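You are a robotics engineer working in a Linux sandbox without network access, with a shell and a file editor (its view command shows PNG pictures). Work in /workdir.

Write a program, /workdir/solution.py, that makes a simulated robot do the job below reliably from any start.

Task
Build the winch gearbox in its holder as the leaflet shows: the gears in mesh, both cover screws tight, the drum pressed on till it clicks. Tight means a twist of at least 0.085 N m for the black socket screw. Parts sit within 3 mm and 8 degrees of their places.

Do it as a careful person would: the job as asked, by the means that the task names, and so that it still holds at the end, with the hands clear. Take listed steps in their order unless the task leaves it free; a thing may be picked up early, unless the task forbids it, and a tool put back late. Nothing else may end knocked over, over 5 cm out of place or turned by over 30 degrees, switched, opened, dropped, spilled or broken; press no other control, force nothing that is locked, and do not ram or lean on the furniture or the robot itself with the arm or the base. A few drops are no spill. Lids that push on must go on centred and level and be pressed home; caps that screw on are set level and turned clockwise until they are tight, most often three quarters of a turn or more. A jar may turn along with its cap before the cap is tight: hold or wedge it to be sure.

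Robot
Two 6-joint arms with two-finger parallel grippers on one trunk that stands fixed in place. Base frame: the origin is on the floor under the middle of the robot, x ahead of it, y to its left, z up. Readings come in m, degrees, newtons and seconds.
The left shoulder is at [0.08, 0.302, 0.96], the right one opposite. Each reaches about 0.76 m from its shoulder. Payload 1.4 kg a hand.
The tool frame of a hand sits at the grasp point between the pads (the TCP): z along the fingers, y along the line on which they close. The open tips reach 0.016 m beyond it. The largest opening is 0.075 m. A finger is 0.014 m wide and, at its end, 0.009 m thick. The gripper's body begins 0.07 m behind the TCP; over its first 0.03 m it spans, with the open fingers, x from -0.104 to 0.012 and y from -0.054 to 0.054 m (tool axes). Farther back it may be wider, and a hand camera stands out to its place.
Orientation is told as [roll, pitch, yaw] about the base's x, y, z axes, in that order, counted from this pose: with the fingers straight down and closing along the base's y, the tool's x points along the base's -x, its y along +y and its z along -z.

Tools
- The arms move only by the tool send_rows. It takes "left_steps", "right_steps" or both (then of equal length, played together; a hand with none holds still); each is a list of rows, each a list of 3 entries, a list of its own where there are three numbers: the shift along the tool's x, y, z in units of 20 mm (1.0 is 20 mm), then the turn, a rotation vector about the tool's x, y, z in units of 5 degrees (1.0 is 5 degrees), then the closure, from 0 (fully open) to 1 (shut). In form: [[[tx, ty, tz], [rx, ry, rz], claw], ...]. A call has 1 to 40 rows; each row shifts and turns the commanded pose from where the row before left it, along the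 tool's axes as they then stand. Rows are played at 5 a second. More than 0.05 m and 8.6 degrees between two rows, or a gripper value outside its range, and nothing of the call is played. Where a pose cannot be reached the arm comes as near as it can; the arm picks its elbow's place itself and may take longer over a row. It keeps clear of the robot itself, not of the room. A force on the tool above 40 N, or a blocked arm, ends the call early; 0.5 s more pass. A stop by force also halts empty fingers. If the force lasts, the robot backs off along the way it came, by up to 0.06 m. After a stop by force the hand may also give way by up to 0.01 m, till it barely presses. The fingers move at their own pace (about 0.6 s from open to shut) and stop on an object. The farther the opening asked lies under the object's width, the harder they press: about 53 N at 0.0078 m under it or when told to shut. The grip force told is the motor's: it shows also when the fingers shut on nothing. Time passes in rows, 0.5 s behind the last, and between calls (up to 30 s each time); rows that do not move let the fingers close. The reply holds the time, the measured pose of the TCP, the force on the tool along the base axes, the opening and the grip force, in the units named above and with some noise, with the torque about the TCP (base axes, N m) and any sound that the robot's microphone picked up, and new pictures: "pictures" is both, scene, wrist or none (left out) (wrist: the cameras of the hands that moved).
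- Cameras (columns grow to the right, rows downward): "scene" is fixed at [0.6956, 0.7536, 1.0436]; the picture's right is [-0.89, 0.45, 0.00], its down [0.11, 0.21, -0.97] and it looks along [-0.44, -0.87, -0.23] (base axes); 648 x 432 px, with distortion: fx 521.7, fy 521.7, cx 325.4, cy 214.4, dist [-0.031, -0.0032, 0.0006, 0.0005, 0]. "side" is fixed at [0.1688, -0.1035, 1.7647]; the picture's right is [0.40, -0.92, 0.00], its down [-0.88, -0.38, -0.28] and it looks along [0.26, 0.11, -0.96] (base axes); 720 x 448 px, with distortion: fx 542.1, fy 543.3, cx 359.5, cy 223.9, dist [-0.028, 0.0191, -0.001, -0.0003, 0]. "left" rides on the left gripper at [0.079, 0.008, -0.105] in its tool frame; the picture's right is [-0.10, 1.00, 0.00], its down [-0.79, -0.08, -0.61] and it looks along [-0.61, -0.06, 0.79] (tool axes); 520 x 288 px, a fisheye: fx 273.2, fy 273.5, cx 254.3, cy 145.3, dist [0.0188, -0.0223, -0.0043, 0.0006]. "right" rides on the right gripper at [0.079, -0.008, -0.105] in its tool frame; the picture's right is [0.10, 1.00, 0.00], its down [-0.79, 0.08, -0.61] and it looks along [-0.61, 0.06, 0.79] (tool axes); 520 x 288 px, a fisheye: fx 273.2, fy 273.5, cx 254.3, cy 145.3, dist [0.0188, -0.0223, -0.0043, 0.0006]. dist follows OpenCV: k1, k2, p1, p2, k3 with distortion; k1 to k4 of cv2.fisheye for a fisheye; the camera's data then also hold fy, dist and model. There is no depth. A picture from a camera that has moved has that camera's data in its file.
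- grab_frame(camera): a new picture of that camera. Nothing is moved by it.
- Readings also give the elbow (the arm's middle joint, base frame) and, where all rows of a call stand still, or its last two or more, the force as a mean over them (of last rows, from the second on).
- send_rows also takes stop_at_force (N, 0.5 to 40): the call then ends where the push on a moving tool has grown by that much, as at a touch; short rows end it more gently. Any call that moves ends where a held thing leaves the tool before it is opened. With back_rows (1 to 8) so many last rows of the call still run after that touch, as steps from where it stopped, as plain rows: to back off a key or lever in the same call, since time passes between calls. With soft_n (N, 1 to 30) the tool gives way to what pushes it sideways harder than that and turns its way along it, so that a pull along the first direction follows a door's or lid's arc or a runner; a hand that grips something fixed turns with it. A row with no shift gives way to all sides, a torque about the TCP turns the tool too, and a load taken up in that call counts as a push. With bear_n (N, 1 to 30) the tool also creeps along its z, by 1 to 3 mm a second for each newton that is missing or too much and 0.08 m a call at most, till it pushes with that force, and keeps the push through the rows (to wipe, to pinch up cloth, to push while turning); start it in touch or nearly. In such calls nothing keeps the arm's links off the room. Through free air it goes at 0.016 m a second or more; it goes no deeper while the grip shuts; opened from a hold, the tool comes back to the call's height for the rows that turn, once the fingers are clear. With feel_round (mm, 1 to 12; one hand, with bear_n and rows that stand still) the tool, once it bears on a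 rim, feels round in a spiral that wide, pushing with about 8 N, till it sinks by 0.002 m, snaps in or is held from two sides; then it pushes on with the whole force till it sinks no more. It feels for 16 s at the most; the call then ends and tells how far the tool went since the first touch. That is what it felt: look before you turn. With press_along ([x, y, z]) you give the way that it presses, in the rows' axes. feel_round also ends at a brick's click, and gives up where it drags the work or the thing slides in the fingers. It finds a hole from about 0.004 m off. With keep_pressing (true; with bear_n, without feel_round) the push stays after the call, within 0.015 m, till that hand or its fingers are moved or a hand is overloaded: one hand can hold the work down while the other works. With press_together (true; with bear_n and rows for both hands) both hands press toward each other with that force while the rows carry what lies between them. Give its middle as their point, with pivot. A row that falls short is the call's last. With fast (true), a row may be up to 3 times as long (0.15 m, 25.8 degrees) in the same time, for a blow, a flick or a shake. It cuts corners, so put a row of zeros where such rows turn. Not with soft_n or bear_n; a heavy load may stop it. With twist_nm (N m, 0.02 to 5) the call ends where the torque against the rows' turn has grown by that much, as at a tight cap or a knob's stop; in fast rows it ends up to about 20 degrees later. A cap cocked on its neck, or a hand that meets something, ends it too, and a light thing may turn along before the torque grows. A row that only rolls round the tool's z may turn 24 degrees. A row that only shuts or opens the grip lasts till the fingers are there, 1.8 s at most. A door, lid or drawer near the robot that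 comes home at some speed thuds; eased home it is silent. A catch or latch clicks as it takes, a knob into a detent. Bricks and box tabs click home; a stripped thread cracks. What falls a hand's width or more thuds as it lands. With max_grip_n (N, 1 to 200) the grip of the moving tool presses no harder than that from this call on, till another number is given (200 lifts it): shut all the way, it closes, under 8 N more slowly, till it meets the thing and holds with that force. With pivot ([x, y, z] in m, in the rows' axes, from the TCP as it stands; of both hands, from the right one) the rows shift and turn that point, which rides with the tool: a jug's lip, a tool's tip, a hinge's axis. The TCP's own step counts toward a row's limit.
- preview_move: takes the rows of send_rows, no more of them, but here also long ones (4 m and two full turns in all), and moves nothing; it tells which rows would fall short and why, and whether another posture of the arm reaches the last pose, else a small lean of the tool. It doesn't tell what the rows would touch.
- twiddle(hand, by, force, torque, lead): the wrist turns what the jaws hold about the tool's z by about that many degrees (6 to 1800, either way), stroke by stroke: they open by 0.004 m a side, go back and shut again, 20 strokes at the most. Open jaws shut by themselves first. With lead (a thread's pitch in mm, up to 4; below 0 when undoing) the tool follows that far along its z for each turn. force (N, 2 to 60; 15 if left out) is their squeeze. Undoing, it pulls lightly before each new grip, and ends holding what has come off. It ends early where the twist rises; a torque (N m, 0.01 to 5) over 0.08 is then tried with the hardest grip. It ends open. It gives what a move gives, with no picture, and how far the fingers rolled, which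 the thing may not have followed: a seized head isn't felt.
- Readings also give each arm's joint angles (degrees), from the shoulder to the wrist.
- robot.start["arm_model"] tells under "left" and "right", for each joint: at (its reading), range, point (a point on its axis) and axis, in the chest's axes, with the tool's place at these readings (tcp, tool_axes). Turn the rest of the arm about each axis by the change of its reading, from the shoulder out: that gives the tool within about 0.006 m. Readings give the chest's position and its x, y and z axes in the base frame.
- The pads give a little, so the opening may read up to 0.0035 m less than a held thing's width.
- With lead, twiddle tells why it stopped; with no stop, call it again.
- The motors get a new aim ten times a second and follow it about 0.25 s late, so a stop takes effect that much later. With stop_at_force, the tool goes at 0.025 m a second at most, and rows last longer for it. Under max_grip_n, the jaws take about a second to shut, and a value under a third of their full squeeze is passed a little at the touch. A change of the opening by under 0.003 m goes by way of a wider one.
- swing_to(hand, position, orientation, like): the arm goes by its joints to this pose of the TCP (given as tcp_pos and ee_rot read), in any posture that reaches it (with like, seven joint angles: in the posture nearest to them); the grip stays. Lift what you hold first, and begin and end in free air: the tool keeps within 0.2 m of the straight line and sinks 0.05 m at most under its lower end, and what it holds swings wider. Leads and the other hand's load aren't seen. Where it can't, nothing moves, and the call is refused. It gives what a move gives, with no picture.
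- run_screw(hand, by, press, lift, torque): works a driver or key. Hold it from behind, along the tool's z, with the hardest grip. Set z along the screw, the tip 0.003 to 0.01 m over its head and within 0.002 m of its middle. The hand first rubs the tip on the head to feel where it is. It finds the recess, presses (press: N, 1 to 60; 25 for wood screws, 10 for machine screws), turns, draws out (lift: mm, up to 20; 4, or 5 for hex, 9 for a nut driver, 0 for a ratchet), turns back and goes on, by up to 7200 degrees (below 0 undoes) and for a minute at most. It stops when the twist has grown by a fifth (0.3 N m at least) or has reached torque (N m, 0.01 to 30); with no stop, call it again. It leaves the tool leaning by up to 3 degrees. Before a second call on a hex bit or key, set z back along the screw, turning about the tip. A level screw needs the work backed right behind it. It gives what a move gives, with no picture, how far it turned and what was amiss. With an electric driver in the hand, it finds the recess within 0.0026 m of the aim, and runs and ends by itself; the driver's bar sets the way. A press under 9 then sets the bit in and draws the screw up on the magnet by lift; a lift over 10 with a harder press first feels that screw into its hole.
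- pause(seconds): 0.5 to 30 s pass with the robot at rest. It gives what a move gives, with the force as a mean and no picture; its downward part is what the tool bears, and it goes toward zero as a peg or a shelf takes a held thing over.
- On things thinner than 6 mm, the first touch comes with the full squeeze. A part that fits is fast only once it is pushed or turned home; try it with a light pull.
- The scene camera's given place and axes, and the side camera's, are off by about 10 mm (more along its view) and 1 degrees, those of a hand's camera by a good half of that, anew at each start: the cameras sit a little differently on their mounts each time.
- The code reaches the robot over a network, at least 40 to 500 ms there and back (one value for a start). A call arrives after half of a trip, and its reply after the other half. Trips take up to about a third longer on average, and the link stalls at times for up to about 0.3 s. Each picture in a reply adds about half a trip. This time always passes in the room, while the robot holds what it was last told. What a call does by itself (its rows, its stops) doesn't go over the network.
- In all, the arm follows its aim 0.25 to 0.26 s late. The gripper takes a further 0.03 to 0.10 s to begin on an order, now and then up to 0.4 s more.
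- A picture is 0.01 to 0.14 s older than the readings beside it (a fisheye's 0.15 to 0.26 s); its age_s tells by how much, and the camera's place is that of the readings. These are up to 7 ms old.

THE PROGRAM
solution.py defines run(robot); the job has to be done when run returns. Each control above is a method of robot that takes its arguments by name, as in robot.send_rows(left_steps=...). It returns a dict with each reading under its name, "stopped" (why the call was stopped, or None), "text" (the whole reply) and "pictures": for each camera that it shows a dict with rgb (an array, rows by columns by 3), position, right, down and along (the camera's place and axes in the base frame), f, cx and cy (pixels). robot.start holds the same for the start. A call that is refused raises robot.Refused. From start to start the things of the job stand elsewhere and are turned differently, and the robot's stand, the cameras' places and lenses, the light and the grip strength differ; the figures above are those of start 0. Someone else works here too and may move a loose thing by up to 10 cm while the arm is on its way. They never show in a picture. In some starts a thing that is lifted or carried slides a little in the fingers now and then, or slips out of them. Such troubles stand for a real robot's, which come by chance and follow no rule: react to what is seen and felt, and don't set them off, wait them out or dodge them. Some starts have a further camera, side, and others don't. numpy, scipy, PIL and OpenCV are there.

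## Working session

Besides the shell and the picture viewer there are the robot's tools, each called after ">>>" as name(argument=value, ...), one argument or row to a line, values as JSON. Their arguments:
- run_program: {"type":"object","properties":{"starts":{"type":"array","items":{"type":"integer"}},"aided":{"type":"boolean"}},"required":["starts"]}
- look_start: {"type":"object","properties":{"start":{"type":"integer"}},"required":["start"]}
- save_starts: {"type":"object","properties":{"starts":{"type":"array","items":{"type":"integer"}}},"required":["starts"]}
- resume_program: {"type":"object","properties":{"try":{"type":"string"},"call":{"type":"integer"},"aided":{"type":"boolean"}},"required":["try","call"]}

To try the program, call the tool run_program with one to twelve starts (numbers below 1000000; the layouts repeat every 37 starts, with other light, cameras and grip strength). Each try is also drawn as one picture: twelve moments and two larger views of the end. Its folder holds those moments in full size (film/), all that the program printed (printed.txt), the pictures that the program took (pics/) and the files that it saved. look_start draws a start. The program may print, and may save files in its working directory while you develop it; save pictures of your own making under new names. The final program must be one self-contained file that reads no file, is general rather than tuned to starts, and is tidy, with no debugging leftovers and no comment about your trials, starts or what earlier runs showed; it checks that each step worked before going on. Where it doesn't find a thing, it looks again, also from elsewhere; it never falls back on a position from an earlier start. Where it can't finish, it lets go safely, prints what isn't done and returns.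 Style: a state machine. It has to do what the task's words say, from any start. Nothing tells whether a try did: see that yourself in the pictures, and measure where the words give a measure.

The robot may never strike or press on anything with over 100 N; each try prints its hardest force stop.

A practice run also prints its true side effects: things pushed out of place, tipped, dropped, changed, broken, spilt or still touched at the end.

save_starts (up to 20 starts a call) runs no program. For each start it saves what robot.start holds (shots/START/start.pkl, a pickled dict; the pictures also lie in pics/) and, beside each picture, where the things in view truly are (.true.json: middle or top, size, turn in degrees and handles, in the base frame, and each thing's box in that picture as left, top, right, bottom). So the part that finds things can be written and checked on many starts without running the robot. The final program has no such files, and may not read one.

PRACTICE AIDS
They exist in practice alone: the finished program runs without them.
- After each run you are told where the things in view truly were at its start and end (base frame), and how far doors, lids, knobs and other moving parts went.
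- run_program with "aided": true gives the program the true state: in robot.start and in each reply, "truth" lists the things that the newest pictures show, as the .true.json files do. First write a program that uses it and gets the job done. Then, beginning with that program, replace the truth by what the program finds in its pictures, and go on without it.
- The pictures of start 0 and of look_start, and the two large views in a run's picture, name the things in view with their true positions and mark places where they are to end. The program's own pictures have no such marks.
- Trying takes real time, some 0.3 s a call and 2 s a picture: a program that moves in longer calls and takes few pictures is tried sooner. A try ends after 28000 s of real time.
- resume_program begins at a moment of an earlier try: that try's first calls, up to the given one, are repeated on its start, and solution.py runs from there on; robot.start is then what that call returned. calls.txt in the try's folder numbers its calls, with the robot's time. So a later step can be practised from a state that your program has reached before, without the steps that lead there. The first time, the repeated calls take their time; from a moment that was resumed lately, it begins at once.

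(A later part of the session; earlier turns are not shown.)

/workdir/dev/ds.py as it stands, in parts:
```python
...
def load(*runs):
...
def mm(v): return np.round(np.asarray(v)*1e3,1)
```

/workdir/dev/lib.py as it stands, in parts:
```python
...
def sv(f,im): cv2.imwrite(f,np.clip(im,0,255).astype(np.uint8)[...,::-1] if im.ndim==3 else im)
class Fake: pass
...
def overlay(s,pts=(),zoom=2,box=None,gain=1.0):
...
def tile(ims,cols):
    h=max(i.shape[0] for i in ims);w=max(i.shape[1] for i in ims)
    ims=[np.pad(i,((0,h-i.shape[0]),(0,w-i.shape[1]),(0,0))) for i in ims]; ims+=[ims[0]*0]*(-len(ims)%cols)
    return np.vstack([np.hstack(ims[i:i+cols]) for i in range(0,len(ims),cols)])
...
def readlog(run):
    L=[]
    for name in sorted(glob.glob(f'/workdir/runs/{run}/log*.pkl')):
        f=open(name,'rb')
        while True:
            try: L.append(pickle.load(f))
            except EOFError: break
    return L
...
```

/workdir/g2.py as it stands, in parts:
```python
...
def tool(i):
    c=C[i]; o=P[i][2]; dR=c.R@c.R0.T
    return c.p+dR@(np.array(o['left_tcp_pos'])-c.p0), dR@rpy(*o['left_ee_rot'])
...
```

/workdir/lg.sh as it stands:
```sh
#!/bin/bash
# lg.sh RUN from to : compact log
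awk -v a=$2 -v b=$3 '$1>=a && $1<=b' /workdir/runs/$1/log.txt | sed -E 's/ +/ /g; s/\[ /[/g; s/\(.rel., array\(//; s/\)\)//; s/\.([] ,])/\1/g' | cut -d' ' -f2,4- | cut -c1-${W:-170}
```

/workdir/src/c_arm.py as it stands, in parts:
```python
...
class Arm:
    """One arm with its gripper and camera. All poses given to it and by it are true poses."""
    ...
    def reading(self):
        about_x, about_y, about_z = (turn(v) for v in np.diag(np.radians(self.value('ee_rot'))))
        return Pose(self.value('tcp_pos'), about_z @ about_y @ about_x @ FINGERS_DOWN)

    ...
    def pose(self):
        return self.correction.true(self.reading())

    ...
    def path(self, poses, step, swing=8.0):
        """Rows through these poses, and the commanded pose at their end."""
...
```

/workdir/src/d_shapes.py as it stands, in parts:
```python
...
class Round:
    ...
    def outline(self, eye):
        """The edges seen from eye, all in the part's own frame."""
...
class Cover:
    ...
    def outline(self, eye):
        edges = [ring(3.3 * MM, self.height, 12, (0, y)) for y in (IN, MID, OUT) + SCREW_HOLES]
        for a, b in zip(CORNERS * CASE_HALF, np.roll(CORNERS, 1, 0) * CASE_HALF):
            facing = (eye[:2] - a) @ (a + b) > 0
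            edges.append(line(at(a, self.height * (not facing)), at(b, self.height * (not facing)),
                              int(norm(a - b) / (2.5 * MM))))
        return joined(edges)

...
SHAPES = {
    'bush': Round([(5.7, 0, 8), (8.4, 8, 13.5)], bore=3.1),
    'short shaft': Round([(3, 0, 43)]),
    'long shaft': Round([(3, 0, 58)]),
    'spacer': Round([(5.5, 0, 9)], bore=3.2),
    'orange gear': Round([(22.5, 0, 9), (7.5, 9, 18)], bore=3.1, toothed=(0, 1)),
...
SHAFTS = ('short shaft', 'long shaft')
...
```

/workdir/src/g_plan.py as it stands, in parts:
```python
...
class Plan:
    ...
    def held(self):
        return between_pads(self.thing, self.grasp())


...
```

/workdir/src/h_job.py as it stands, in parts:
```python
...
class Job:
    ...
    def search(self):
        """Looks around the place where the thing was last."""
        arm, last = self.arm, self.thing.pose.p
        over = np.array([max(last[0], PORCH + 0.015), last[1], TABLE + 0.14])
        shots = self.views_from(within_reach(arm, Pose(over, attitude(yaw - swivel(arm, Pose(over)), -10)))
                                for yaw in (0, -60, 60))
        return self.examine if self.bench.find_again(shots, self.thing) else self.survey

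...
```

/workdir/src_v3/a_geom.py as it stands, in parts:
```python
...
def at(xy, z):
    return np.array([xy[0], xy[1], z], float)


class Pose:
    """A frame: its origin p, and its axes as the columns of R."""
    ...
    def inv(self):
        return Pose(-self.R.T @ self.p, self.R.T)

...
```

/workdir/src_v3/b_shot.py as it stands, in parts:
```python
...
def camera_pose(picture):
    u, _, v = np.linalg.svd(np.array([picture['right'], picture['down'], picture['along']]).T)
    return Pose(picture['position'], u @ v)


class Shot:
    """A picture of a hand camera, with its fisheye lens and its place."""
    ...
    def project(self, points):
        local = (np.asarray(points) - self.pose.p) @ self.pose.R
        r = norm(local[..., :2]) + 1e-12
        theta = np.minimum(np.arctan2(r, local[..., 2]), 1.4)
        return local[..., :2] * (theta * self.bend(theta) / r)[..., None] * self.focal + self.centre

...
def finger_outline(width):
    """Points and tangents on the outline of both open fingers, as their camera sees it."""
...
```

View /workdir/v/a.png

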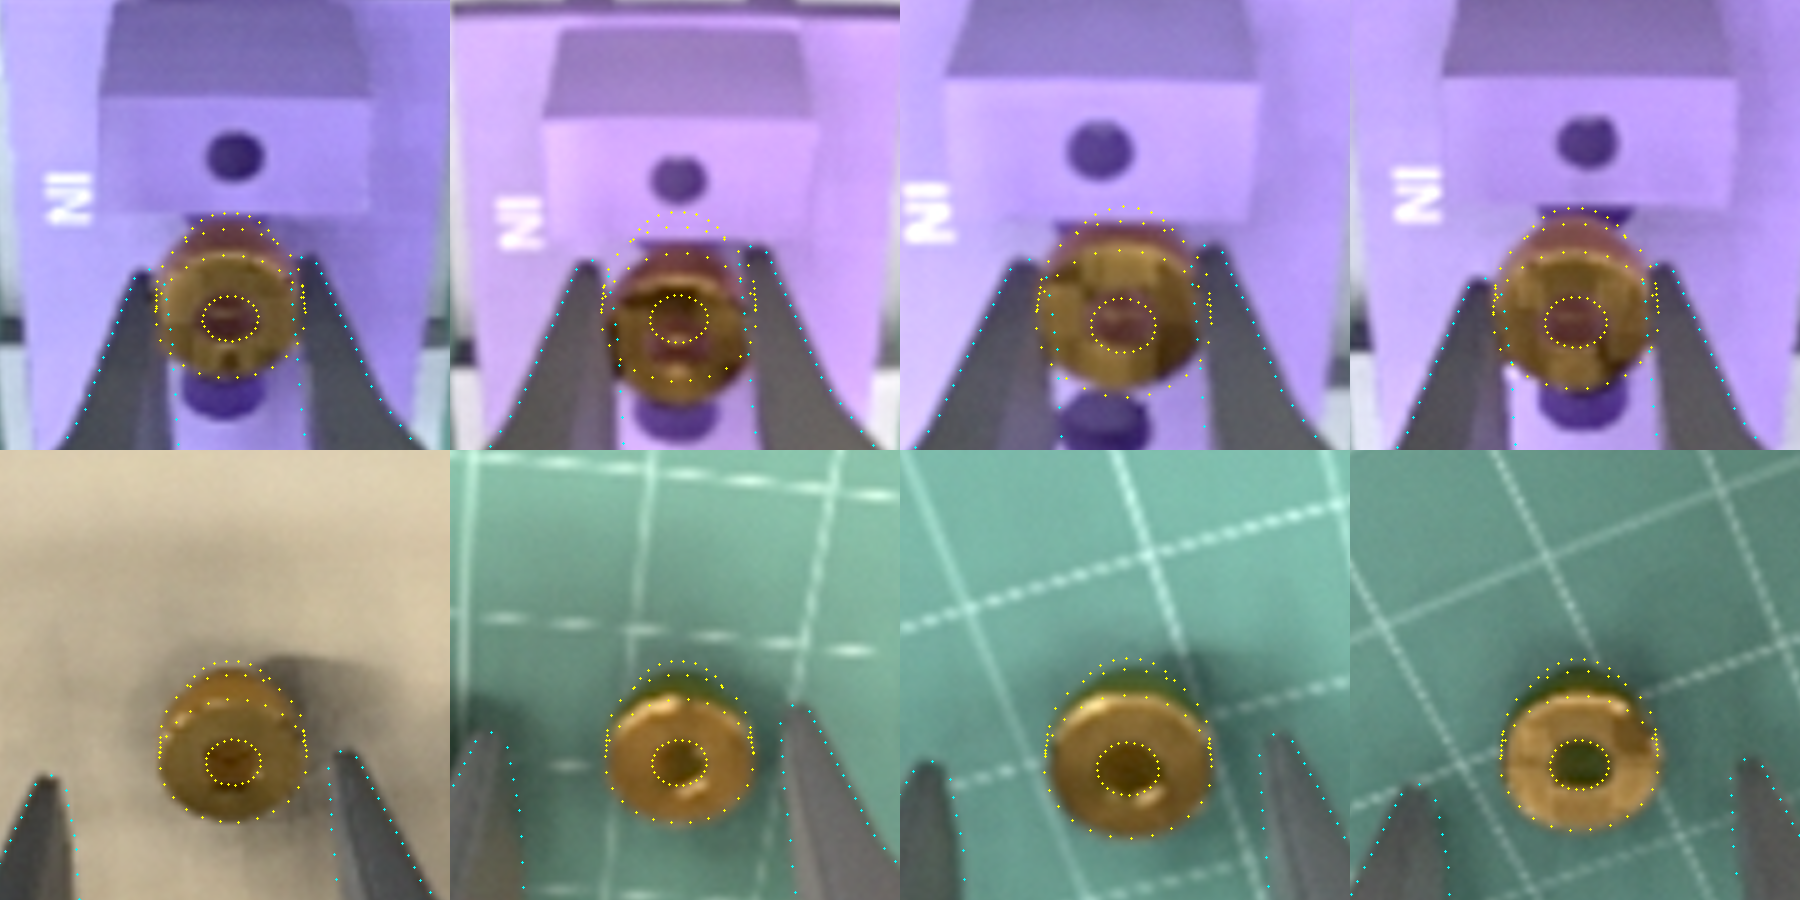

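```bash
cd /workdir; cat > /tmp/t1.py <<'E'
import sys; sys.path.insert(0,'/workdir/dev')
from ds import *
ims=[]
for r in (42,50):
    Lg=readlog(f'033_start{r}'); S=load(f'033_start{r}')
    s0=[s for s in S if s.hand=='left'][0]; m=s0.tool.inv()@s0.pose
    pics=[o['pictures']['left'] for n,k,o in Lg[:20] if 'left' in o.get('pictures',{})]
    print(r,pics[0]['f'],pics[0]['fy'],pics[0]['cx'],pics[0]['cy'],pics[0]['dist'],[o.get('left_gripper_width') for n,k,o in Lg[:20]])
    s=Shot(pics[4],m); pts=finger_outline(.0751)[0]
    ims.append(overlay(s,[(pts,(0,255,255))],3,(0,110,520,288),1.4))
sv('/workdir/v/a.png',tile(ims,1))
E
python3 /tmp/t1.py; W=150 ./lg.sh 033_start42 235 700 | grep "feel\|close_on\|let_go\|plan\|TROUBLE" | head -60
```

```text
42 273.2 273.5 254.3 145.3 [ 0.0188 -0.0223 -0.0043  0.0006] [0.075, 0.075, 0.075, None, 0.075, None, 0.075, None, 0.075, None, 0.075, None, 0.075, None, 0.075, None, 0.075, None, 0.075, None]
50 273.2 273.5 254.3 145.3 [ 0.0188 -0.0223 -0.0043  0.0006] [0.0747, 0.0747, 0.0747, None, 0.0747, None, 0.0747, None, 0.0747, None, 0.0747, None, 0.0747, None, 0.0747, None, 0.0747, None, 0.0747, None]
235 plan short shaft [576.2 220.7 748 ] left (96, 0, 0) 20.00 goal [400.7 38.3 747.5] -96 step 8.04 tilt 0
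242 close_on set_opening 2 [576.2 220.8 795.2] F [-2 -0 1] w 4.30 
282 !! TROUBLE the short shaft does not go in
321 !! TROUBLE the short shaft does not go in
360 !! TROUBLE the short shaft does not go in
392 let_go set_opening 2 [-0.4, 2.4, 5.2] F [-3 2 2] w 13.50 
394 plan short shaft [577.5 186.7 748 ] left (96, 0, 0) 20.00 goal [400.7 8.6 747.5] -36 step 9.43 tilt 0
401 close_on set_opening 2 [576.7 187 794 ] F [-5 1 0] w 4.20 
440 !! TROUBLE the short shaft does not go in
479 !! TROUBLE the short shaft does not go in
518 !! TROUBLE the short shaft does not go in
526 let_go set_opening 2 [0.5, 0 , 7.5] F [-3 2 1] w 13.30 
528 plan long shaft [578.9 152.7 748 ] left (-132, 0, 0) 20.00 goal [400.1 -21.5 747.5] -96 step 9.00 tilt 0
534 close_on set_opening 2 [578.1 151 807.9] F [-2 1 0] w 4.10 
548 let_go set_opening 2 [1.9, 1.9, 4.4] F [-1 1 1] w 13.50 
550 plan spacer [317.2 7.9 740 ] left (-48, 20, 0) 25.00 goal [400.1 -21 761.5] -72 step 9.37 tilt 20
556 close_on set_opening 2 [317.4 9.4 759.7] F [-1 0 3] w 8.70 
562 let_go set_opening 2 [1.3, -1.2, 22.1] F [-1 1 1] w 17.70 
564 plan orange gear [357.9 -152.7 740 ] right (24, 0, 0) 32.00 goal [400.2 8.2 761.5] 84 step 9.08 tilt 0
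571 close_on set_opening 2 [358 -153.1 766.3] F [0 -0 2] w 15.70 
578 let_go set_opening 2 [1.3, -0.9, 18.9] F [-3 -2 6] w 24.50 
580 plan pinion [642 -21.8 740 ] right (24, 40, 0) 25.00 goal [449 -205 740] 9 ASIDE 3.90 tilt 40
586 close_on set_opening 2 [642 -20.1 766.9] F [-3 -2 1] w 0.00 
586 !! TROUBLE the fingers stand 0 mm apart on the pinion
597 plan pinion [463.9 -85.9 749 ] right (0, 30, 0) 32.00 goal [505 -109 745.4] 105 ASIDE 2.74 BLIND tilt -24
604 close_on set_opening 2 [459.6 -80.4 760.7] F [2 1 -0] w 17.20 
609 let_go set_opening 2 [504.8 -111.9 743.6] F [-3 -0 6] w 25.20 
613 plan pinion [505 -106.5 740 ] right (0, 0, 0) 25.00 goal [400.2 38.5 761.5] 96 step 9.25 tilt 0
619 close_on set_opening 2 [505.8 -106.3 765.5] F [4 2 1] w 9.00 
626 let_go set_opening 2 [1.3, -0.2, 20.7] F [0 0 1] w 18.30 
628 plan blue gear [285.1 97.1 740 ] left (-48, 0, 0) 62.00 goal [399.6 -21.6 770.5] -96 step 10.07 tilt 0
631 !! TROUBLE the blue gear is not where it was
642 plan blue gear [300.2 26.7 740 ] left (-48, 5, 0) 62.00 goal [399.6 -21.6 770.5] -60 step 9.98 tilt 5
648 close_on set_opening 2 [300.2 27.5 759.1] F [0 0 4] w 45.80 
662 let_go set_opening 2 [0.2, -0.8, 32.1] F [-2 3 1] w 55.20 
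664 plan cover [570.2 -135.6 750 ] right (90, 15, 0) 68.00 goal [399.8 0.3 782 ] 90 step 9.37 tilt 15
671 close_on set_opening 2 [596.3 -135.1 788.6] F [-1 -1 17] w 5.10 
671 !! TROUBLE the fingers stand 5 mm apart on the cover
682 plan cover [588.3 -132.4 740 ] right (90, 15, 0) 68.00 goal [399.8 0.3 782 ] 90 step 8.88 tilt 15
688 close_on set_opening 2 [584.9 -130.6 760.2] F [1 0 3] w 53.00 
696 let_go set_opening 2 [9.1, 8.8, 40.8] F [-0 -0 0] w 61.40 
698 == feel cover
700 feel set_opening 2 [403.2 0.7 833.2] F [-0 -0 -1] w 8.40 
```

View /workdir/v/a.png

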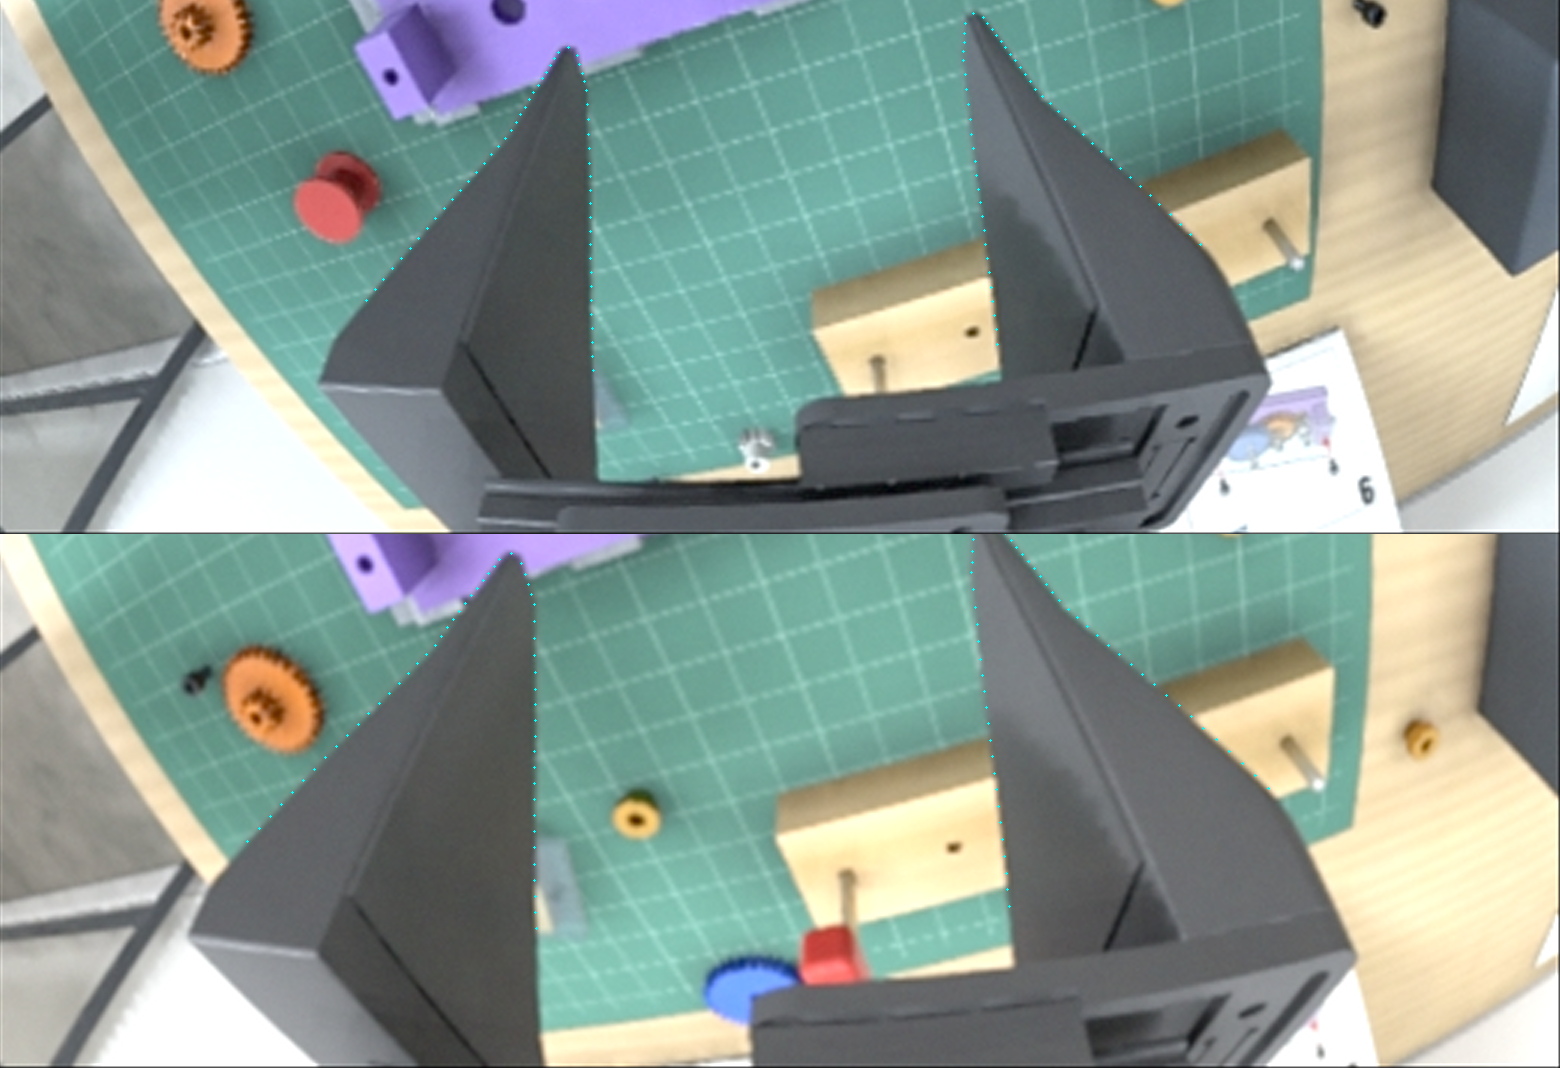

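```bash
cd /workdir; cat > /tmp/t2.py <<'E'
import re,glob,collections
for f in sorted(glob.glob('/workdir/runs/03[0-3]_*/log.txt')):
    out=collections.defaultdict(list); kind=hand=None
    for l in open(f):
        m=re.search(r'plan (.*?) \[.*\] (left|right)',l)
        if m: kind,hand=m.group(1),re.search(r'(left|right)',l).group(1)
        if 'close_on' in l:
            w=float(re.search(r' w ([\d.]+)',l).group(1))
            if kind in ('blue gear','cover','drum','bush','orange gear'): out[kind[:4]].append(f'{hand[0]}{w}')
    print(f[14:-8],dict(out))
E
python3 /tmp/t2.py
```

```text
030_start2 {'bush': ['l15.6', 'l15.7']}
030_start29 {'bush': ['l15.5', 'r15.5', 'l15.4'], 'oran': ['l15.6'], 'blue': ['r46.1'], 'cove': ['r52.8']}
031_start2 {'bush': ['l15.6', 'r15.2', 'l15.8'], 'oran': ['r16.3'], 'blue': ['r46.1'], 'cove': ['r53.0'], 'drum': ['r28.1']}
031_start7 {'bush': ['l15.3', 'r15.4', 'r15.3'], 'blue': ['r46.1'], 'cove': ['r53.0'], 'drum': ['r28.2']}
032_start1 {'bush': ['l15.2', 'r15.5', 'r15.4'], 'oran': ['r15.8'], 'blue': ['r46.3'], 'cove': ['r53.0'], 'drum': ['l28.2']}
032_start7 {'bush': ['l15.2', 'r14.9', 'r15.2'], 'blue': ['r46.3'], 'cove': ['r52.7'], 'drum': ['r27.9', 'r28.0', 'r28.0', 'r28.0', 'r28.1', 'r28.3']}
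033_start41 {'bush': ['l15.5', 'l15.2', 'r0.0', 'r0.1', 'l0.1']}
033_start42 {'bush': ['l15.5', 'l15.5', 'r15.1', 'l15.3'], 'oran': ['r15.7'], 'blue': ['l45.8'], 'cove': ['r5.1', 'r53.0', 'r0.2']}
033_start46 {'bush': ['l15.7', 'l15.6'], 'oran': ['r16.2', 'r0.0'], 'blue': ['r46.1'], 'cove': ['r52.7']}
033_start50 {'bush': ['l15.2', 'r15.6', 'l15.4'], 'oran': ['r15.7'], 'blue': ['r46.5', 'l46.3'], 'cove': ['r53.1'], 'drum': ['r28.1']}
```

```bash
cd /workdir; W=150 ./lg.sh 033_start42 236 285 | grep -v "likeness\|hop move" | head -50;  W=150 ./lg.sh 033_start42 386 394 | grep -v "likeness"; W=150 ./lg.sh 033_start42 520 550 | grep -v "likeness\|hop move"
```

```text
237 travel move 41 [575.1 221.8 816 ] F [-1 -1 1] w 20.40 
238 == grip short shaft
239 descend move 5 [575.6 220.6 802.6] F [0 0 2] w 20.40 
241 descend move 3 [576.1 220.4 795.3] F [-0 0 1] w 20.40 
242 close_on set_opening 2 [576.2 220.8 795.2] F [-2 -0 1] w 4.30 
242 == carry short shaft
244 travel move 52 [0 , 0 , 34.6] F [-2 2 1] w 4.30 
245 see_case [400.7 0.3 740 ] d [-0 -0 0 -0.1 0 -0 ] share 0.64 
246 carry move 5 [0.9, 0.3, 24.4] F [1 -1 1] w 4.30 
246 == thread short shaft
248 thread sink touch 18 [0.5, 0.6, 22.3] F [-2 2 1] w 4.30 STOP 
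250 thread sink touch 18 [1.1, -0.2, 22.2] F [0 0 1] w 4.30 STOP 
252 thread sink touch 19 [-0.3, 0.2, 21.9] F [-3 3 1] w 4.30 STOP 
254 thread sink touch 19 [0.7, -0.9, 22.3] F [0 -0 2] w 4.30 STOP 
256 thread sink touch 19 [0.4, -0.2, 22.1] F [-1 0 2] w 4.30 STOP 
258 thread sink touch 19 [0.8, -1 , 22.2] F [-2 1 1] w 4.30 STOP 
260 thread sink touch 20 [0.5, -0.8, 22.2] F [0 -1 1] w 4.30 STOP 
262 thread sink touch 19 [-0.5, -1.2, 22.1] F [-3 3 0] w 4.30 STOP 
264 thread sink touch 19 [-0.8, 1.2, 22.2] F [0 -0 1] w 4.30 STOP 
266 thread sink touch 18 [0.7, 1.7, 22.2] F [-0 0 2] w 4.20 STOP 
268 thread sink touch 20 [1.2, -1.4, 22.2] F [-2 3 1] w 4.20 STOP 
270 thread sink touch 19 [0.7, -2.2, 22.3] F [-2 4 0] w 4.20 STOP 
272 thread sink touch 19 [-1.2, 0.4, 22.2] F [0 -1 2] w 4.20 STOP 
274 thread sink touch 19 [-0.8, -1.7, 22.3] F [-0 -1 2] w 4.20 STOP 
276 thread sink touch 18 [-0.3, 1.9, 22.1] F [3 -2 2] w 4.20 STOP 
278 thread sink touch 19 [-0.3, -0.6, 22.4] F [-1 1 0] w 4.20 STOP 
280 thread sink touch 19 [1 , 2.3, 22.5] F [0 -0 0] w 4.20 STOP 
282 thread sink touch 20 [1.7, -1.8, 22.7] F [-2 2 0] w 4.20 STOP 
282 !! TROUBLE the short shaft does not go in
282 == recover short shaft
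282 == carry short shaft
283 travel move 8 [0.9, -0.1, 38 ] F [1 -0 2] w 4.20 
284 see_case [400.6 0.5 740 ] d [0 0 -0.1 -0 0.2 -0 ] share 0.58 
285 carry move 6 [0.1, 0 , 25.4] F [-1 2 0] w 4.20 
285 == thread short shaft
386 hop move 5 [0.1, -2.6, 30.8] F [-4 5 1] w 4.20 
387 thread sink touch 20 [-0.5, -1.8, 22.3] F [-3 3 1] w 4.20 STOP 
388 hop move 4 [1.2, -0.3, 28.7] F [-0 1 -2] w 4.20 
389 thread sink touch 19 [0.2, 0 , 21.8] F [-4 4 0] w 4.20 STOP 
390 hop move 4 [1.1, 1.6, 28.3] F [1 -2 -1] w 4.20 
391 thread sink touch 19 [0.5, 2 , 7.3] F [-3 1 5] w 4.20 
391 == seat short shaft
392 let_go set_opening 2 [-0.4, 2.4, 5.2] F [-3 2 2] w 13.50 
392 == inspect short shaft
393 rise shift 8 [400.6 41 818.5] F [-1 0 -2] w 13.50 
394 see_case [400.7 0.6 740 ] d [-0 0 -0.1 0 -0 -0 ] share 0.57 
394 inspect [400.5 38.3 748 ] d [-0.1 -0.1 -0 -0.2 -0.4 0.5] share 0.67 ([0.38, 0.039, 0.769], 0, 76.0)
394 == choose short shaft
394 plan short shaft [577.5 186.7 748 ] left (96, 0, 0) 20.00 goal [400.7 8.6 747.5] -36 step 9.43 tilt 0
394 == approach short shaft
520 see_case [400.2 0.5 740 ] d [-0 -0 0 -0.2 -0 0 ] share 0.71 
521 carry move 6 [0.9, -0.5, 27.3] F [2 -2 1] w 4.20 
521 == thread short shaft
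523 thread sink touch 20 [0.1, -0 , 21.4] F [-3 3 0] w 4.20 STOP 
525 thread sink touch 18 [-0.3, 0.6, 7.4] F [3 -3 2] w 4.20 STOP 
525 == seat short shaft
526 let_go set_opening 2 [0.5, 0 , 7.5] F [-3 2 1] w 13.30 
526 == inspect short shaft
527 rise shift 8 [400.8 8.6 820.9] F [4 -2 -2] w 13.30 
528 see_case [400.2 0.5 740 ] d [-0 -0 -0 -0 0 0] share 0.70 
528 inspect [400 8.2 747.2] d [-0.2 -0.4 -0 -0.2 -0.3 -0.3] share 0.55 ([0.38, 0.008, 0.769], 0, 136.0)
528 == choose long shaft
528 plan long shaft [578.9 152.7 748 ] left (-132, 0, 0) 20.00 goal [400.1 -21.5 747.5] -96 step 9.00 tilt 0
528 == approach long shaft
529 travel move 21 [578.9 153.3 831.5] F [2 -2 -0] w 20.60 
530 == grip long shaft
531 descend move 5 [578.9 151.7 819 ] F [-1 1 1] w 20.60 
533 descend move 3 [577.2 151.2 808.3] F [-6 2 1] w 20.60 
534 close_on set_opening 2 [578.1 151 807.9] F [-2 1 0] w 4.10 
534 == carry long shaft
535 travel move 16 [-1.4, -1.2, 35.3] F [-5 5 -0] w 4.10 
536 see_case [400.1 0.9 740 ] d [-0 0 0 -0.1 0.4 0 ] share 0.62 
537 carry move 5 [-0.3, 0.8, 25.5] F [-3 4 0] w 4.10 
537 == thread long shaft
539 thread sink touch 20 [0.2, -0.2, 22.2] F [-3 4 -0] w 4.10 STOP 
541 thread sink touch 19 [-0.9, 0.6, 22.1] F [-0 -1 1] w 4.10 STOP 
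543 thread sink touch 20 [0.6, -0.7, 21.9] F [0 -1 2] w 4.10 STOP 
545 thread sink touch 19 [0.3, 2.3, 21.7] F [-1 1 0] w 4.10 STOP 
547 thread sink touch 19 [1.6, 1.8, 7.1] F [-1 -0 5] w 4.10 
547 == seat long shaft
548 let_go set_opening 2 [1.9, 1.9, 4.4] F [-1 1 1] w 13.50 
548 == inspect long shaft
549 rise shift 8 [402.8 -20.4 830.7] F [-1 -0 -2] w 13.50 
550 see_case [400.1 1 740 ] d [-0 0 -0 0 0 0] share 0.59 
550 inspect [400.1 -21 747 ] d [-0.6 -0 -0 0.1 0.1 -0.5] share 0.62 ([0.38, -0.021, 0.777], 0, -52.0)
550 == choose spacer
550 plan spacer [317.2 7.9 740 ] left (-48, 20, 0) 25.00 goal [400.1 -21 761.5] -72 step 9.37 tilt 20
550 == approach spacer
```

```bash
cd /workdir; cat > dev/hunts.py <<'E'
import re,glob,sys,numpy as np,collections
res=collections.defaultdict(list)
for f in sorted(sum((glob.glob(f'/workdir/runs/{a}*/log.txt') for a in sys.argv[1:]),[])):
    cur=None
    for l in open(f):
        m=re.search(r'plan (.*?) \[.*\] (left|right) \((-?\d+), (-?\d+).*\] (-?\d+) (step|ASIDE)',l)
        if m: kind,hand,tilt,yaw=m.group(1),m.group(2)[0],int(m.group(4)),int(m.group(5)); cur=None; n0=int(l.split()[0])
        if '== thread' in l and cur is None: cur=[]; res[kind].append([f[14:17]+'_'+f[23:-8],n0,hand,tilt,yaw,cur,False])
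        m=re.search(r'thread sink touch \d+ .*array\(\[(.*?)\]',l)
        if m and cur is not None:
            v=np.array([float(x) for x in m.group(1).split(',')]); a=np.radians(yaw)
            if 'hop' in prev: cur.append(0)
            cur[-1]=(v[0]*np.cos(a)+v[1]*np.sin(a),-v[0]*np.sin(a)+v[1]*np.cos(a),v[2])
        if ('== seat' in l or '== press' in l) and cur is not None: res[kind][-1][-1]=True
        prev=l
for k,v in res.items():
    print(k)
    for run,n0,hand,tilt,yaw,cur,ok in v:
        if cur: print('  ',run,n0,hand,tilt,yaw,len(cur),'in' if ok else 'NO',np.round(cur[-1],1),'rim',np.round(np.median([c[2] for c in cur[:-1]]),1) if len(cur)>1 else '')
E
python3 dev/hunts.py 032 033 | cut -c1-80
```

```text
bush
   032_1 34 l 0 -84 2 in [0.  0.4 8.7] rim 15.8
   032_1 53 r 0 60 1 in [-0.5 -0.7 13.8] rim 
   032_1 70 r 0 84 2 in [ 0.6  0.8 14.9] rim 13.4
   032_7 34 l 0 -84 1 in [-1.1  0.2  9.3] rim 
   032_7 49 r 0 60 2 in [ 1.2 -1.1 16.6] rim 15.6
   032_7 71 r 25 60 4 in [-1.1 -0.7 17. ] rim 16.9
   033_41 34 l 0 -84 5 in [-2.9 -0.3 14.7] rim 14.5
   033_41 74 l 25 -12 2 in [0.7 1.  7.7] rim 14.2
   033_42 34 l 0 -84 8 in [-1.4 -0.1 10.9] rim 14.3
   033_42 88 l 0 36 18 NO [-0.7 -1.1 15.6] rim 15.6
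   033_42 174 r 0 60 6 in [ 0.9 -0.  14.6] rim 13.5
   033_42 217 l 0 -60 1 in [ 0.6  0.1 15.5] rim 
   033_46 34 l 0 -84 1 in [ 0.4  0.6 15.4] rim 
   033_46 113 l 0 -72 1 in [ 0.1  0.2 15.3] rim 
   033_50 34 l 0 -84 3 in [-0.6  1.1 15.1] rim 15.7
   033_50 59 r 0 60 1 in [ 0.2  0.1 15.4] rim 
   033_50 81 l 0 -60 1 in [ 0.6  0.7 14.1] rim 
short shaft
   032_1 95 l 0 -84 1 in [-0.6  1.   8.3] rim 
   032_1 111 l 0 -48 11 in [1.9 0.9 5. ] rim 18.8
   032_7 100 r 25 84 18 in [ 2.7 -0.1  7.6] rim 21.7
   032_7 152 l 0 -48 1 in [ 0.2 -1.1  8.4] rim 
   033_41 173 l 0 -84 54 in [-3.1  1.5  8.9] rim 23.6
   033_41 333 l 5 -48 1 in [ 0.2 -0.3  6.5] rim 
   033_42 235 l 0 -96 68 in [-2.   0.3  7.3] rim 22.2
   033_42 394 l 0 -36 56 in [-0.6  0.3  7.4] rim 21.5
   033_46 129 r 25 84 1 in [0.6 0.6 8.2] rim 
   033_46 144 l 0 12 10 in [-2.6  0.2  7.4] rim 21.4
   033_50 97 l 0 -84 1 in [0.6 0.2 8. ] rim 
   033_50 111 l 0 -48 1 in [0.3 0.5 9.3] rim 
long shaft
   032_1 160 l 0 -12 1 in [-0.2  0.4  8.3] rim 
   032_7 167 l 0 -12 1 in [ 0.6 -0.1  8. ] rim 
   033_41 348 l 0 -120 144 NO [ 1.9 -0.5 22. ] rim 22.3
   033_42 528 l 0 -96 5 in [-2.   1.4  7.1] rim 22.0
   033_46 177 r 0 36 1 in [-1.1  1.3  9.6] rim 
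   033_50 125 l 0 -48 4 in [ 1.3 -0.6  8.1] rim 22.0
spacer
   032_1 174 l 20 -60 1 in [ 0.1  1.  23.7] rim 
   032_7 181 l 0 -24 1 in [ 0.3  0.3 22.4] rim 
   033_42 550 l 20 -72 1 in [ 1.2  1.5 22.3] rim 
   033_46 192 r 0 12 11 in [ 5.5 -1.4 15.1] rim 65.1
   033_50 145 r 0 0 18 NO [ 1.1 -0.4 65.9] rim 65.8
   033_50 194 r 0 -12 7 in [ 1.4  0.2 21.9] rim 64.8
orange gear
   032_1 188 r 0 84 12 in [ 3.   1.3 22.3] rim 50.8
   033_42 564 r 0 84 1 in [-0.1 -1.4 21.2] rim 
   033_46 339 r 0 84 1 in [-1.6 -1.5 29.5] rim 
   033_50 220 r 0 84 11 in [ 2.2  1.  22.6] rim 50.8
pinion
   032_1 225 l 15 -84 1 in [ 1.3  1.1 29.9] rim 
   032_7 225 r 0 84 2 in [ 0.3 -0.7 22. ] rim 50.6
   033_42 613 r 0 96 1 in [ 0.  -1.9 22.2] rim 
   033_46 388 r 0 84 1 in [-0.8 -0.4 20.7] rim 
   033_50 254 l 15 -84 2 in [-0.8 -0.7 29.3] rim 49.9
blue gear
   032_1 245 r 0 72 1 in [ 0.3  1.4 29.9] rim 
   032_7 241 r 0 72 1 in [-0.7 -1.2 31. ] rim 
   033_42 642 l 5 -60 2 in [ 0.3  0.1 38.8] rim 66.5
   033_46 403 r 0 72 1 in [-4.2 -2.3 40.1] rim 
   033_50 284 l 0 -60 1 in [ 0.3  0.7 39.3] rim 
cover
   032_1 261 r 0 90 1 in [ 1.9 -1.4 47.8] rim 
   032_7 255 r 5 90 1 in [-0.3 -0.8 42.8] rim 
   033_42 682 r 15 90 1 in [ 7.9 -7.6 39.7] rim 
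   033_46 422 r 15 90 1 in [ 1.5  0.8 42.4] rim 
   033_50 303 r 0 90 1 in [ 0.  -0.5 42.9] rim 
screw
   032_1 279 r 0 -24 1 in [-0.9  0.3 41. ] rim 
   032_7 270 l 0 -24 1 in [-0.5  1.2 41. ] rim 
   032_7 332 l 0 -12 18 NO [ 2.9 -0.2 49.3] rim 48.7
   032_7 381 r 0 24 2 in [-0.4  0.5 41.1] rim 47.5
   033_42 712 l 0 -36 1 in [ 0.8  1.3 40.6] rim 
   033_46 437 r 0 48 2 in [-0.   0.8 40.3] rim 47.7
   033_46 502 r 0 24 18 NO [ 1.4  0.7 47.8] rim 47.8
   033_46 551 r 0 24 18 NO [ 0.8 -1.2 47.6] rim 47.7
   033_46 599 r 0 24 18 NO [-2.9 -1.  47.7] rim 47.8
   033_46 647 r 0 24 18 NO [ 3.2 -0.5 47.3] rim 47.4
   033_46 695 r 0 24 18 NO [ 1.2 -0.7 46.6] rim 46.9
   033_46 743 r 0 24 18 NO [ 0.3 -1.  47.1] rim 47.3
   033_46 791 r 0 24 18 NO [-0.9  1.  47.6] rim 47.6
   033_46 839 r 0 24 18 NO [-1.8 -1.1 46.8] rim 46.8
   033_50 324 r 0 24 1 in [-0.2 -0.2 42. ] rim 
   033_50 401 r 47 -36 1 in [-2.2  0.4 40.8] rim 
drum
   032_1 354 l 0 -12 7 in [-2.5  0.4 51.5] rim 64.8
   032_7 442 r 0 48 1 in [ 0.5  0.  52.2] rim 
   033_50 465 r 0 48 1 in [ 0.8 -0.  52.4] rim 
```

```bash
cd /workdir; cat > /tmp/t1.py <<'E'
import sys; sys.path.insert(0,'/workdir/dev')
from ds import *
ims=[]
for r in ('032_start1','033_start41','033_start42','033_start46','033_start50'):
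    S=load(r); last=None
    for s in S:
        if 'carry' in s.who and s.kind in SHAFTS and (last is None or not np.allclose(last,s.held.p)):
            last=s.held.p; hp=s.tool@s.held; o=hp@SHAPES[s.kind].outline(hp.inv()@s.pose.p)[0]
            c=s.project(hp@at((0,0),SHAPES[s.kind].height/2))
            im=overlay(s,[(o[::2],(255,255,0))],4,(c[0]-22,c[1]-50,c[0]+22,c[1]+50),1.2)
            cv2.putText(im,f'{r[9:]} {s.n}',(2,14),0,.5,(255,255,255)); ims.append(im)
sv('/workdir/v/a.png',tile(ims,9))
E
python3 /tmp/t1.py
```

```text
(no output)
```

View /workdir/v/a.png

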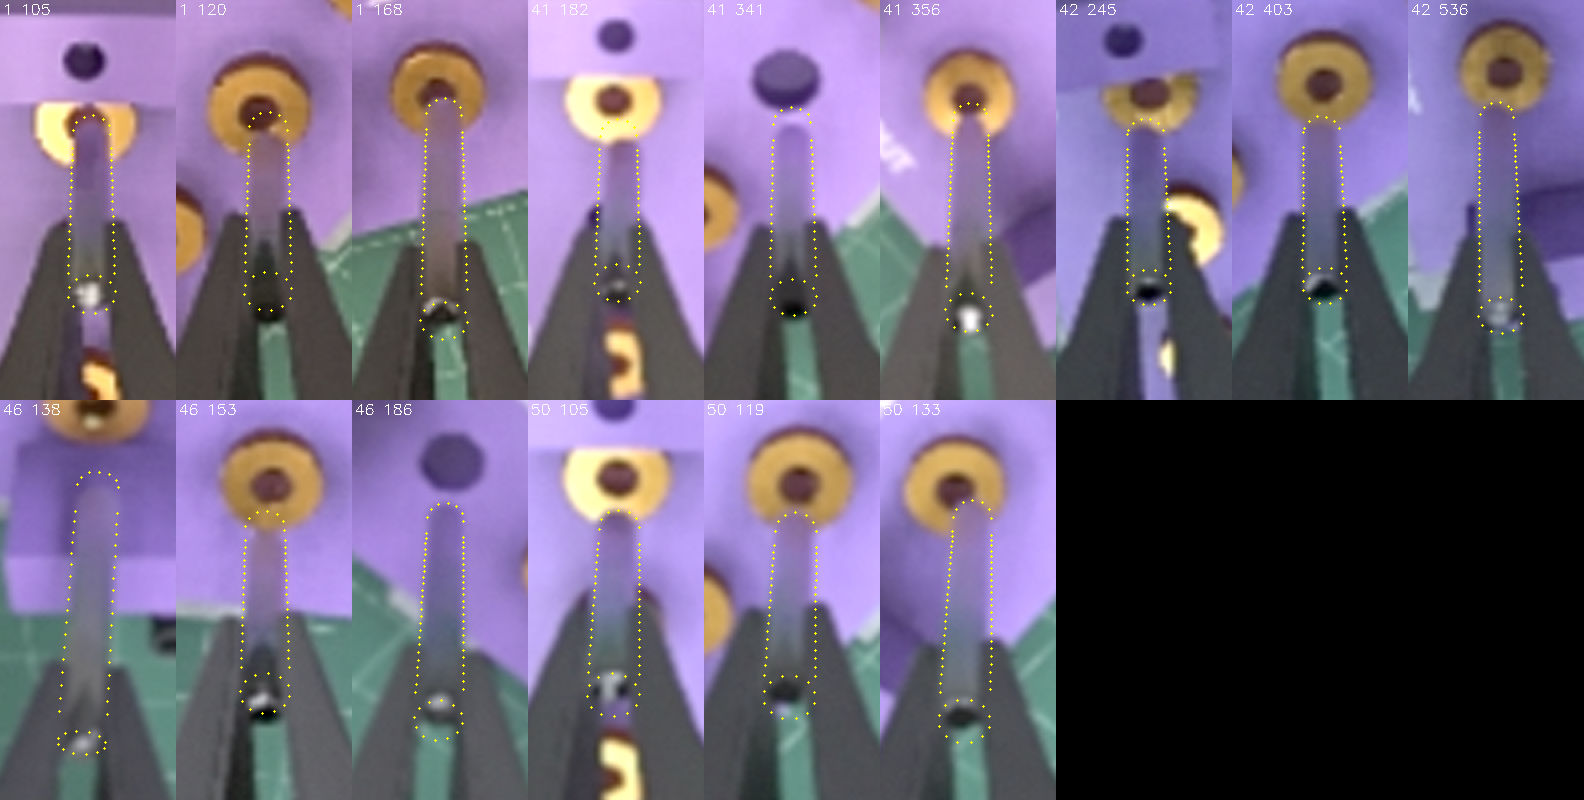

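```bash
cd /workdir; cat > /tmp/t1.py <<'E'
import sys,re; sys.path.insert(0,'/workdir/dev')
from ds import *
ims=[]
for r in ('033_start41','033_start42'):
    S=load(r); last=None
    for s in S:
        if 'carry' in s.who and s.kind in SHAFTS:
            hp=s.tool@s.held; o=hp@SHAPES[s.kind].outline(hp.inv()@s.pose.p)[0]
            bp=s.case@Pose([0,s.step.place,.008]); ob=bp@SHAPES['bush'].outline(bp.inv()@s.pose.p)[0]
            c=s.project(hp@at((0,0),SHAPES[s.kind].height/2-.008))
            im=overlay(s,[(o[::2],(255,255,0)),(ob[::2],(0,255,255))],4,(c[0]-20,c[1]-52,c[0]+20,c[1]+52),1.2)
            cv2.putText(im,f'{r[9:]} {s.n}',(2,14),0,.5,(255,255,255)); ims.append(im)
sv('/workdir/v/a.png',tile(ims,11))
E
python3 /tmp/t1.py; grep "thread sink" runs/033_start42/log.txt | awk '$1>400 && $1<527' | sed -E 's/.*array\(\[//; s/\]\)\).*//; s/ //g' | tr '\n' ' '; echo;  grep "thread sink" runs/033_start41/log.txt | awk '$1>356 && $1<440' | sed -E 's/.*array\(\[//; s/\]\)\).*//; s/ //g' | tr '\n' ' '
```

```text
0.7,0.2,22. -0.5,0.3,22.2 0.8,-1.2,22.3 -1.7,0.8,22.4 -0.6,-0.4,22.1 -0.6,-0.2,22.2 1.,-1.8,22.1 0.,0.6,22.4 1.8,-0.9,22.4 -0.6,0.9,22.4 -0.,0.2,22.1 2.1,-0.6,22.1 -1.4,1.1,22.3 1.,-0.2,22.4 0.1,-1.3,22.2 -0.1,0.8,22.1 -1.2,1.7,22.5 -0.9,-0.7,22.9 0.4,-0.9,20.9 0.1,-0.,21.1 -0.9,0.3,21.3 2.1,-0.7,21.8 -0.4,1.4,21.1 1.5,-0.2,21. -0.9,-0.3,22.4 -1.9,1.2,21.1 0.4,-0.2,21.1 1.7,-1.6,21.1 0.6,0.5,21.4 0.4,-1.2,21.3 -1.6,1.3,21.2 -2.3,-0.3,21.3 0.3,-2.1,21.5 0.1,0.4,21.7 -0.6,-1.4,21.1 1.,0.3,21.3 0.,-0.9,21.4 0.,0.5,21.7 -0.9,0.8,21.3 1.8,-0.8,21.7 1.4,-0.7,21.4 -0.,0.2,21.3 -0.4,-0.4,21.2 -0.9,0.7,21.2 1.4,-0.3,21.2 -1.6,-0.5,21.6 -2.4,1.2,21.6 1.1,-2.5,21.3 -0.1,0.6,21.6 -1.2,1.9,21.5 1.1,0.4,21.2 0.7,-1.3,21.4 0.1,0.1,21.4 0.6,1.2,21.8 0.1,-0.,21.4 -0.3,0.6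,7.4 
0.3,0.7,23.2 0.6,0.,24.5 1.,1.3,23. -0.8,-0.7,22.4 -0.8,-1.,22.3 0.1,-1.1,22.3 -1.2,0.9,22.3 0.5,0.2,22.5 -0.9,-2.3,22.5 -0.8,1.5,22.3 1.3,-0.1,22.4 -0.3,2.8,22.4 0.,0.5,22.5 -0.4,1.7,22.3 0.7,1.7,22.4 -0.5,-1.5,22.3 -3.3,-1.7,23. -3.1,-1.4,22.9 -1.5,-0.7,22.3 -0.7,-0.6,22.3 0.,-1.3,22.5 -0.6,-0.3,22.5 0.2,-0.4,22.4 -0.5,-0.3,23.3 -1.3,2.3,22.3 0.7,0.8,22.5 1.,1.1,22.4 -0.3,0.5,23.6 -0.6,2.1,22. -0.1,2.4,22.5 -1.1,0.6,22.1 -1.4,-0.8,22.2 -1.7,-2.8,22.1 0.4,-0.8,22.9 -1.6,-0.9,22. -1.2,-2.7,22.2 0.3,-1.1,22. -0.,0.,22.7 -0.1,0.4,21.6 
```

View /workdir/v/a.png

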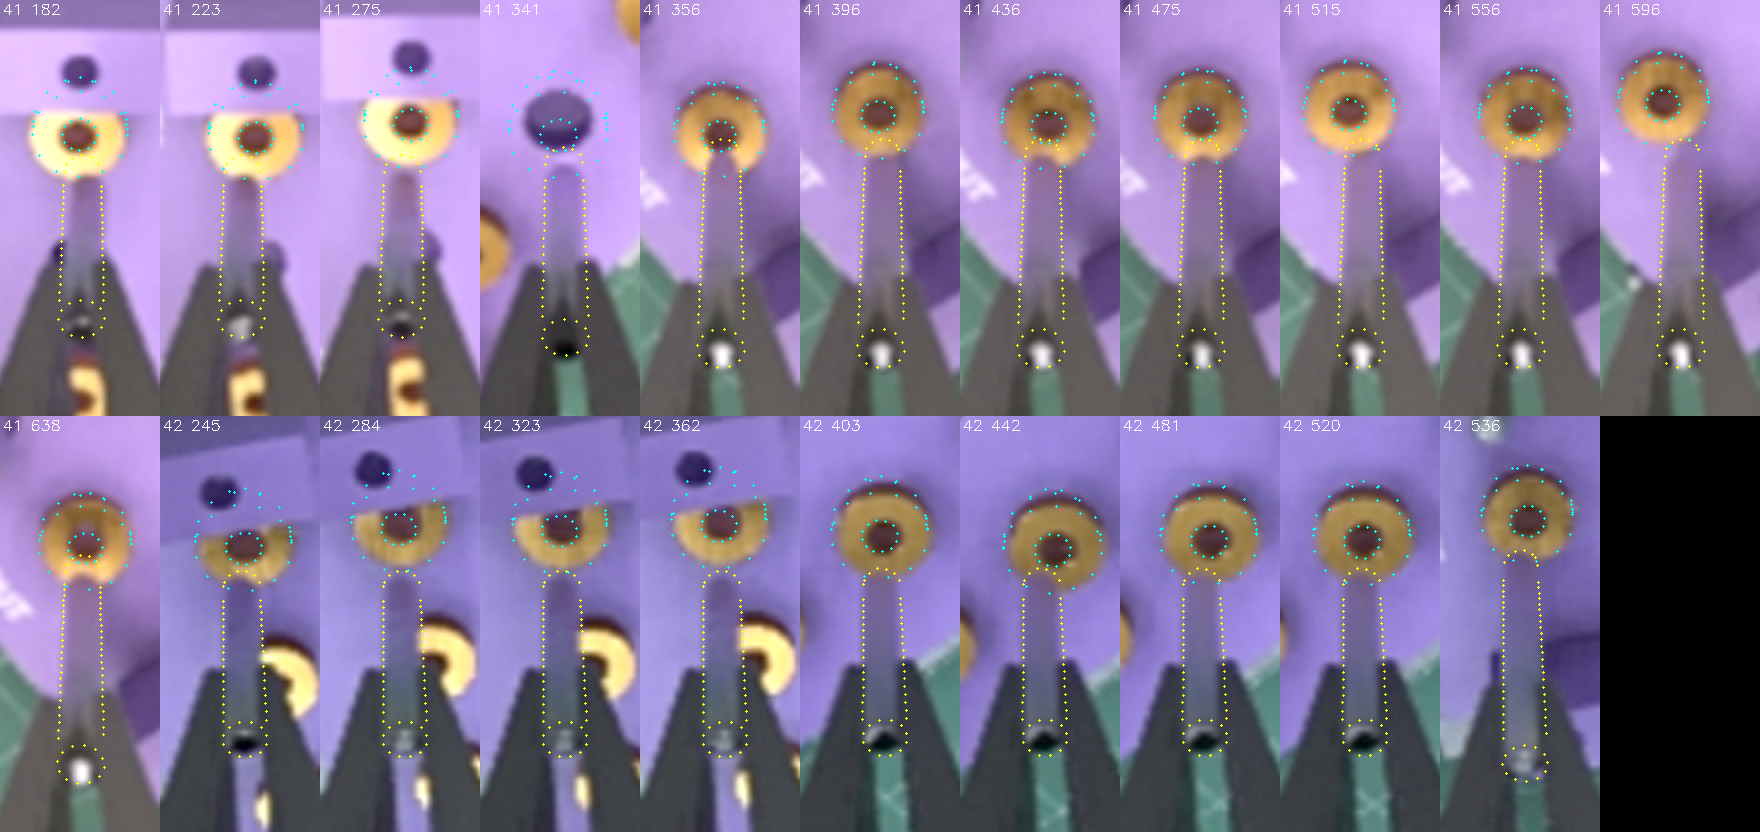

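```bash
cd /workdir; cat > /tmp/t1.py <<'E'
import sys,re; sys.path.insert(0,'/workdir/dev')
from ds import *
for r in ('032_start1','032_start7','033_start41','033_start42','033_start46','033_start50'):
    Lg=readlog(r); rows=[]
    for i,(n,k,o) in enumerate(Lg):
        if n=='grab_frame' and Lg[i-1][0]=='send_rows' and i>34:
            h=k['camera']; p=o['pictures'][h]; pr=Lg[i-1][2]
            rr=Fake(); rr.start=Lg[0][2]; a=Arm(rr,h); a.reply=pr
            rd=camera_pose(p)@a.nominal.inv()
            nr=len(list(Lg[i-1][1].values())[0]); j=i-2
            while 't' not in Lg[j][2]: j-=1
            rows.append([o.get('t',np.nan)-pr['t'],p.get('age_s',np.nan),*mm(rd.p-a.reading().p),pr['t']-Lg[j][2]['t']-nr*.2])
    rows=np.array(rows); print(r,len(rows),'dt,age,creep xyz,overhead\n  med',np.nanmedian(rows,0).round(2),'sd',np.nanstd(rows,0).round(2),'min',np.nanmin(rows,0).round(2))
print(o.keys(),p.keys())
E
python3 /tmp/t1.py 2>&1 | grep -v -i "warn\|return\|var ="
```

```text
  rows=np.array(rows); print(r,len(rows),'dt,age,creep xyz,overhead\n  med',np.nanmedian(rows,0).round(2),'sd',np.nanstd(rows,0).round(2),'min',np.nanmin(rows,0).round(2))
032_start1 61 dt,age,creep xyz,overhead
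  med [  nan  0.21  0.6  -0.3  -0.1   0.9 ] sd [ nan 0.01 0.46 0.35 0.41 0.44] min [  nan  0.19 -0.1  -1.6  -1.4   0.8 ]
Traceback (most recent call last):
  File "/tmp/t1.py", line 13, in <module>
    rows=np.array(rows); print(r,len(rows),'dt,age,creep xyz,overhead\n  med',np.nanmedian(rows,0).round(2),'sd',np.nanstd(rows,0).round(2),'min',np.nanmin(rows,0).round(2))
                                                                                                                                                  ~~~~~~~~~^^^^^^^^
ValueError: zero-size array to reduction operation fmin which has no identity
```

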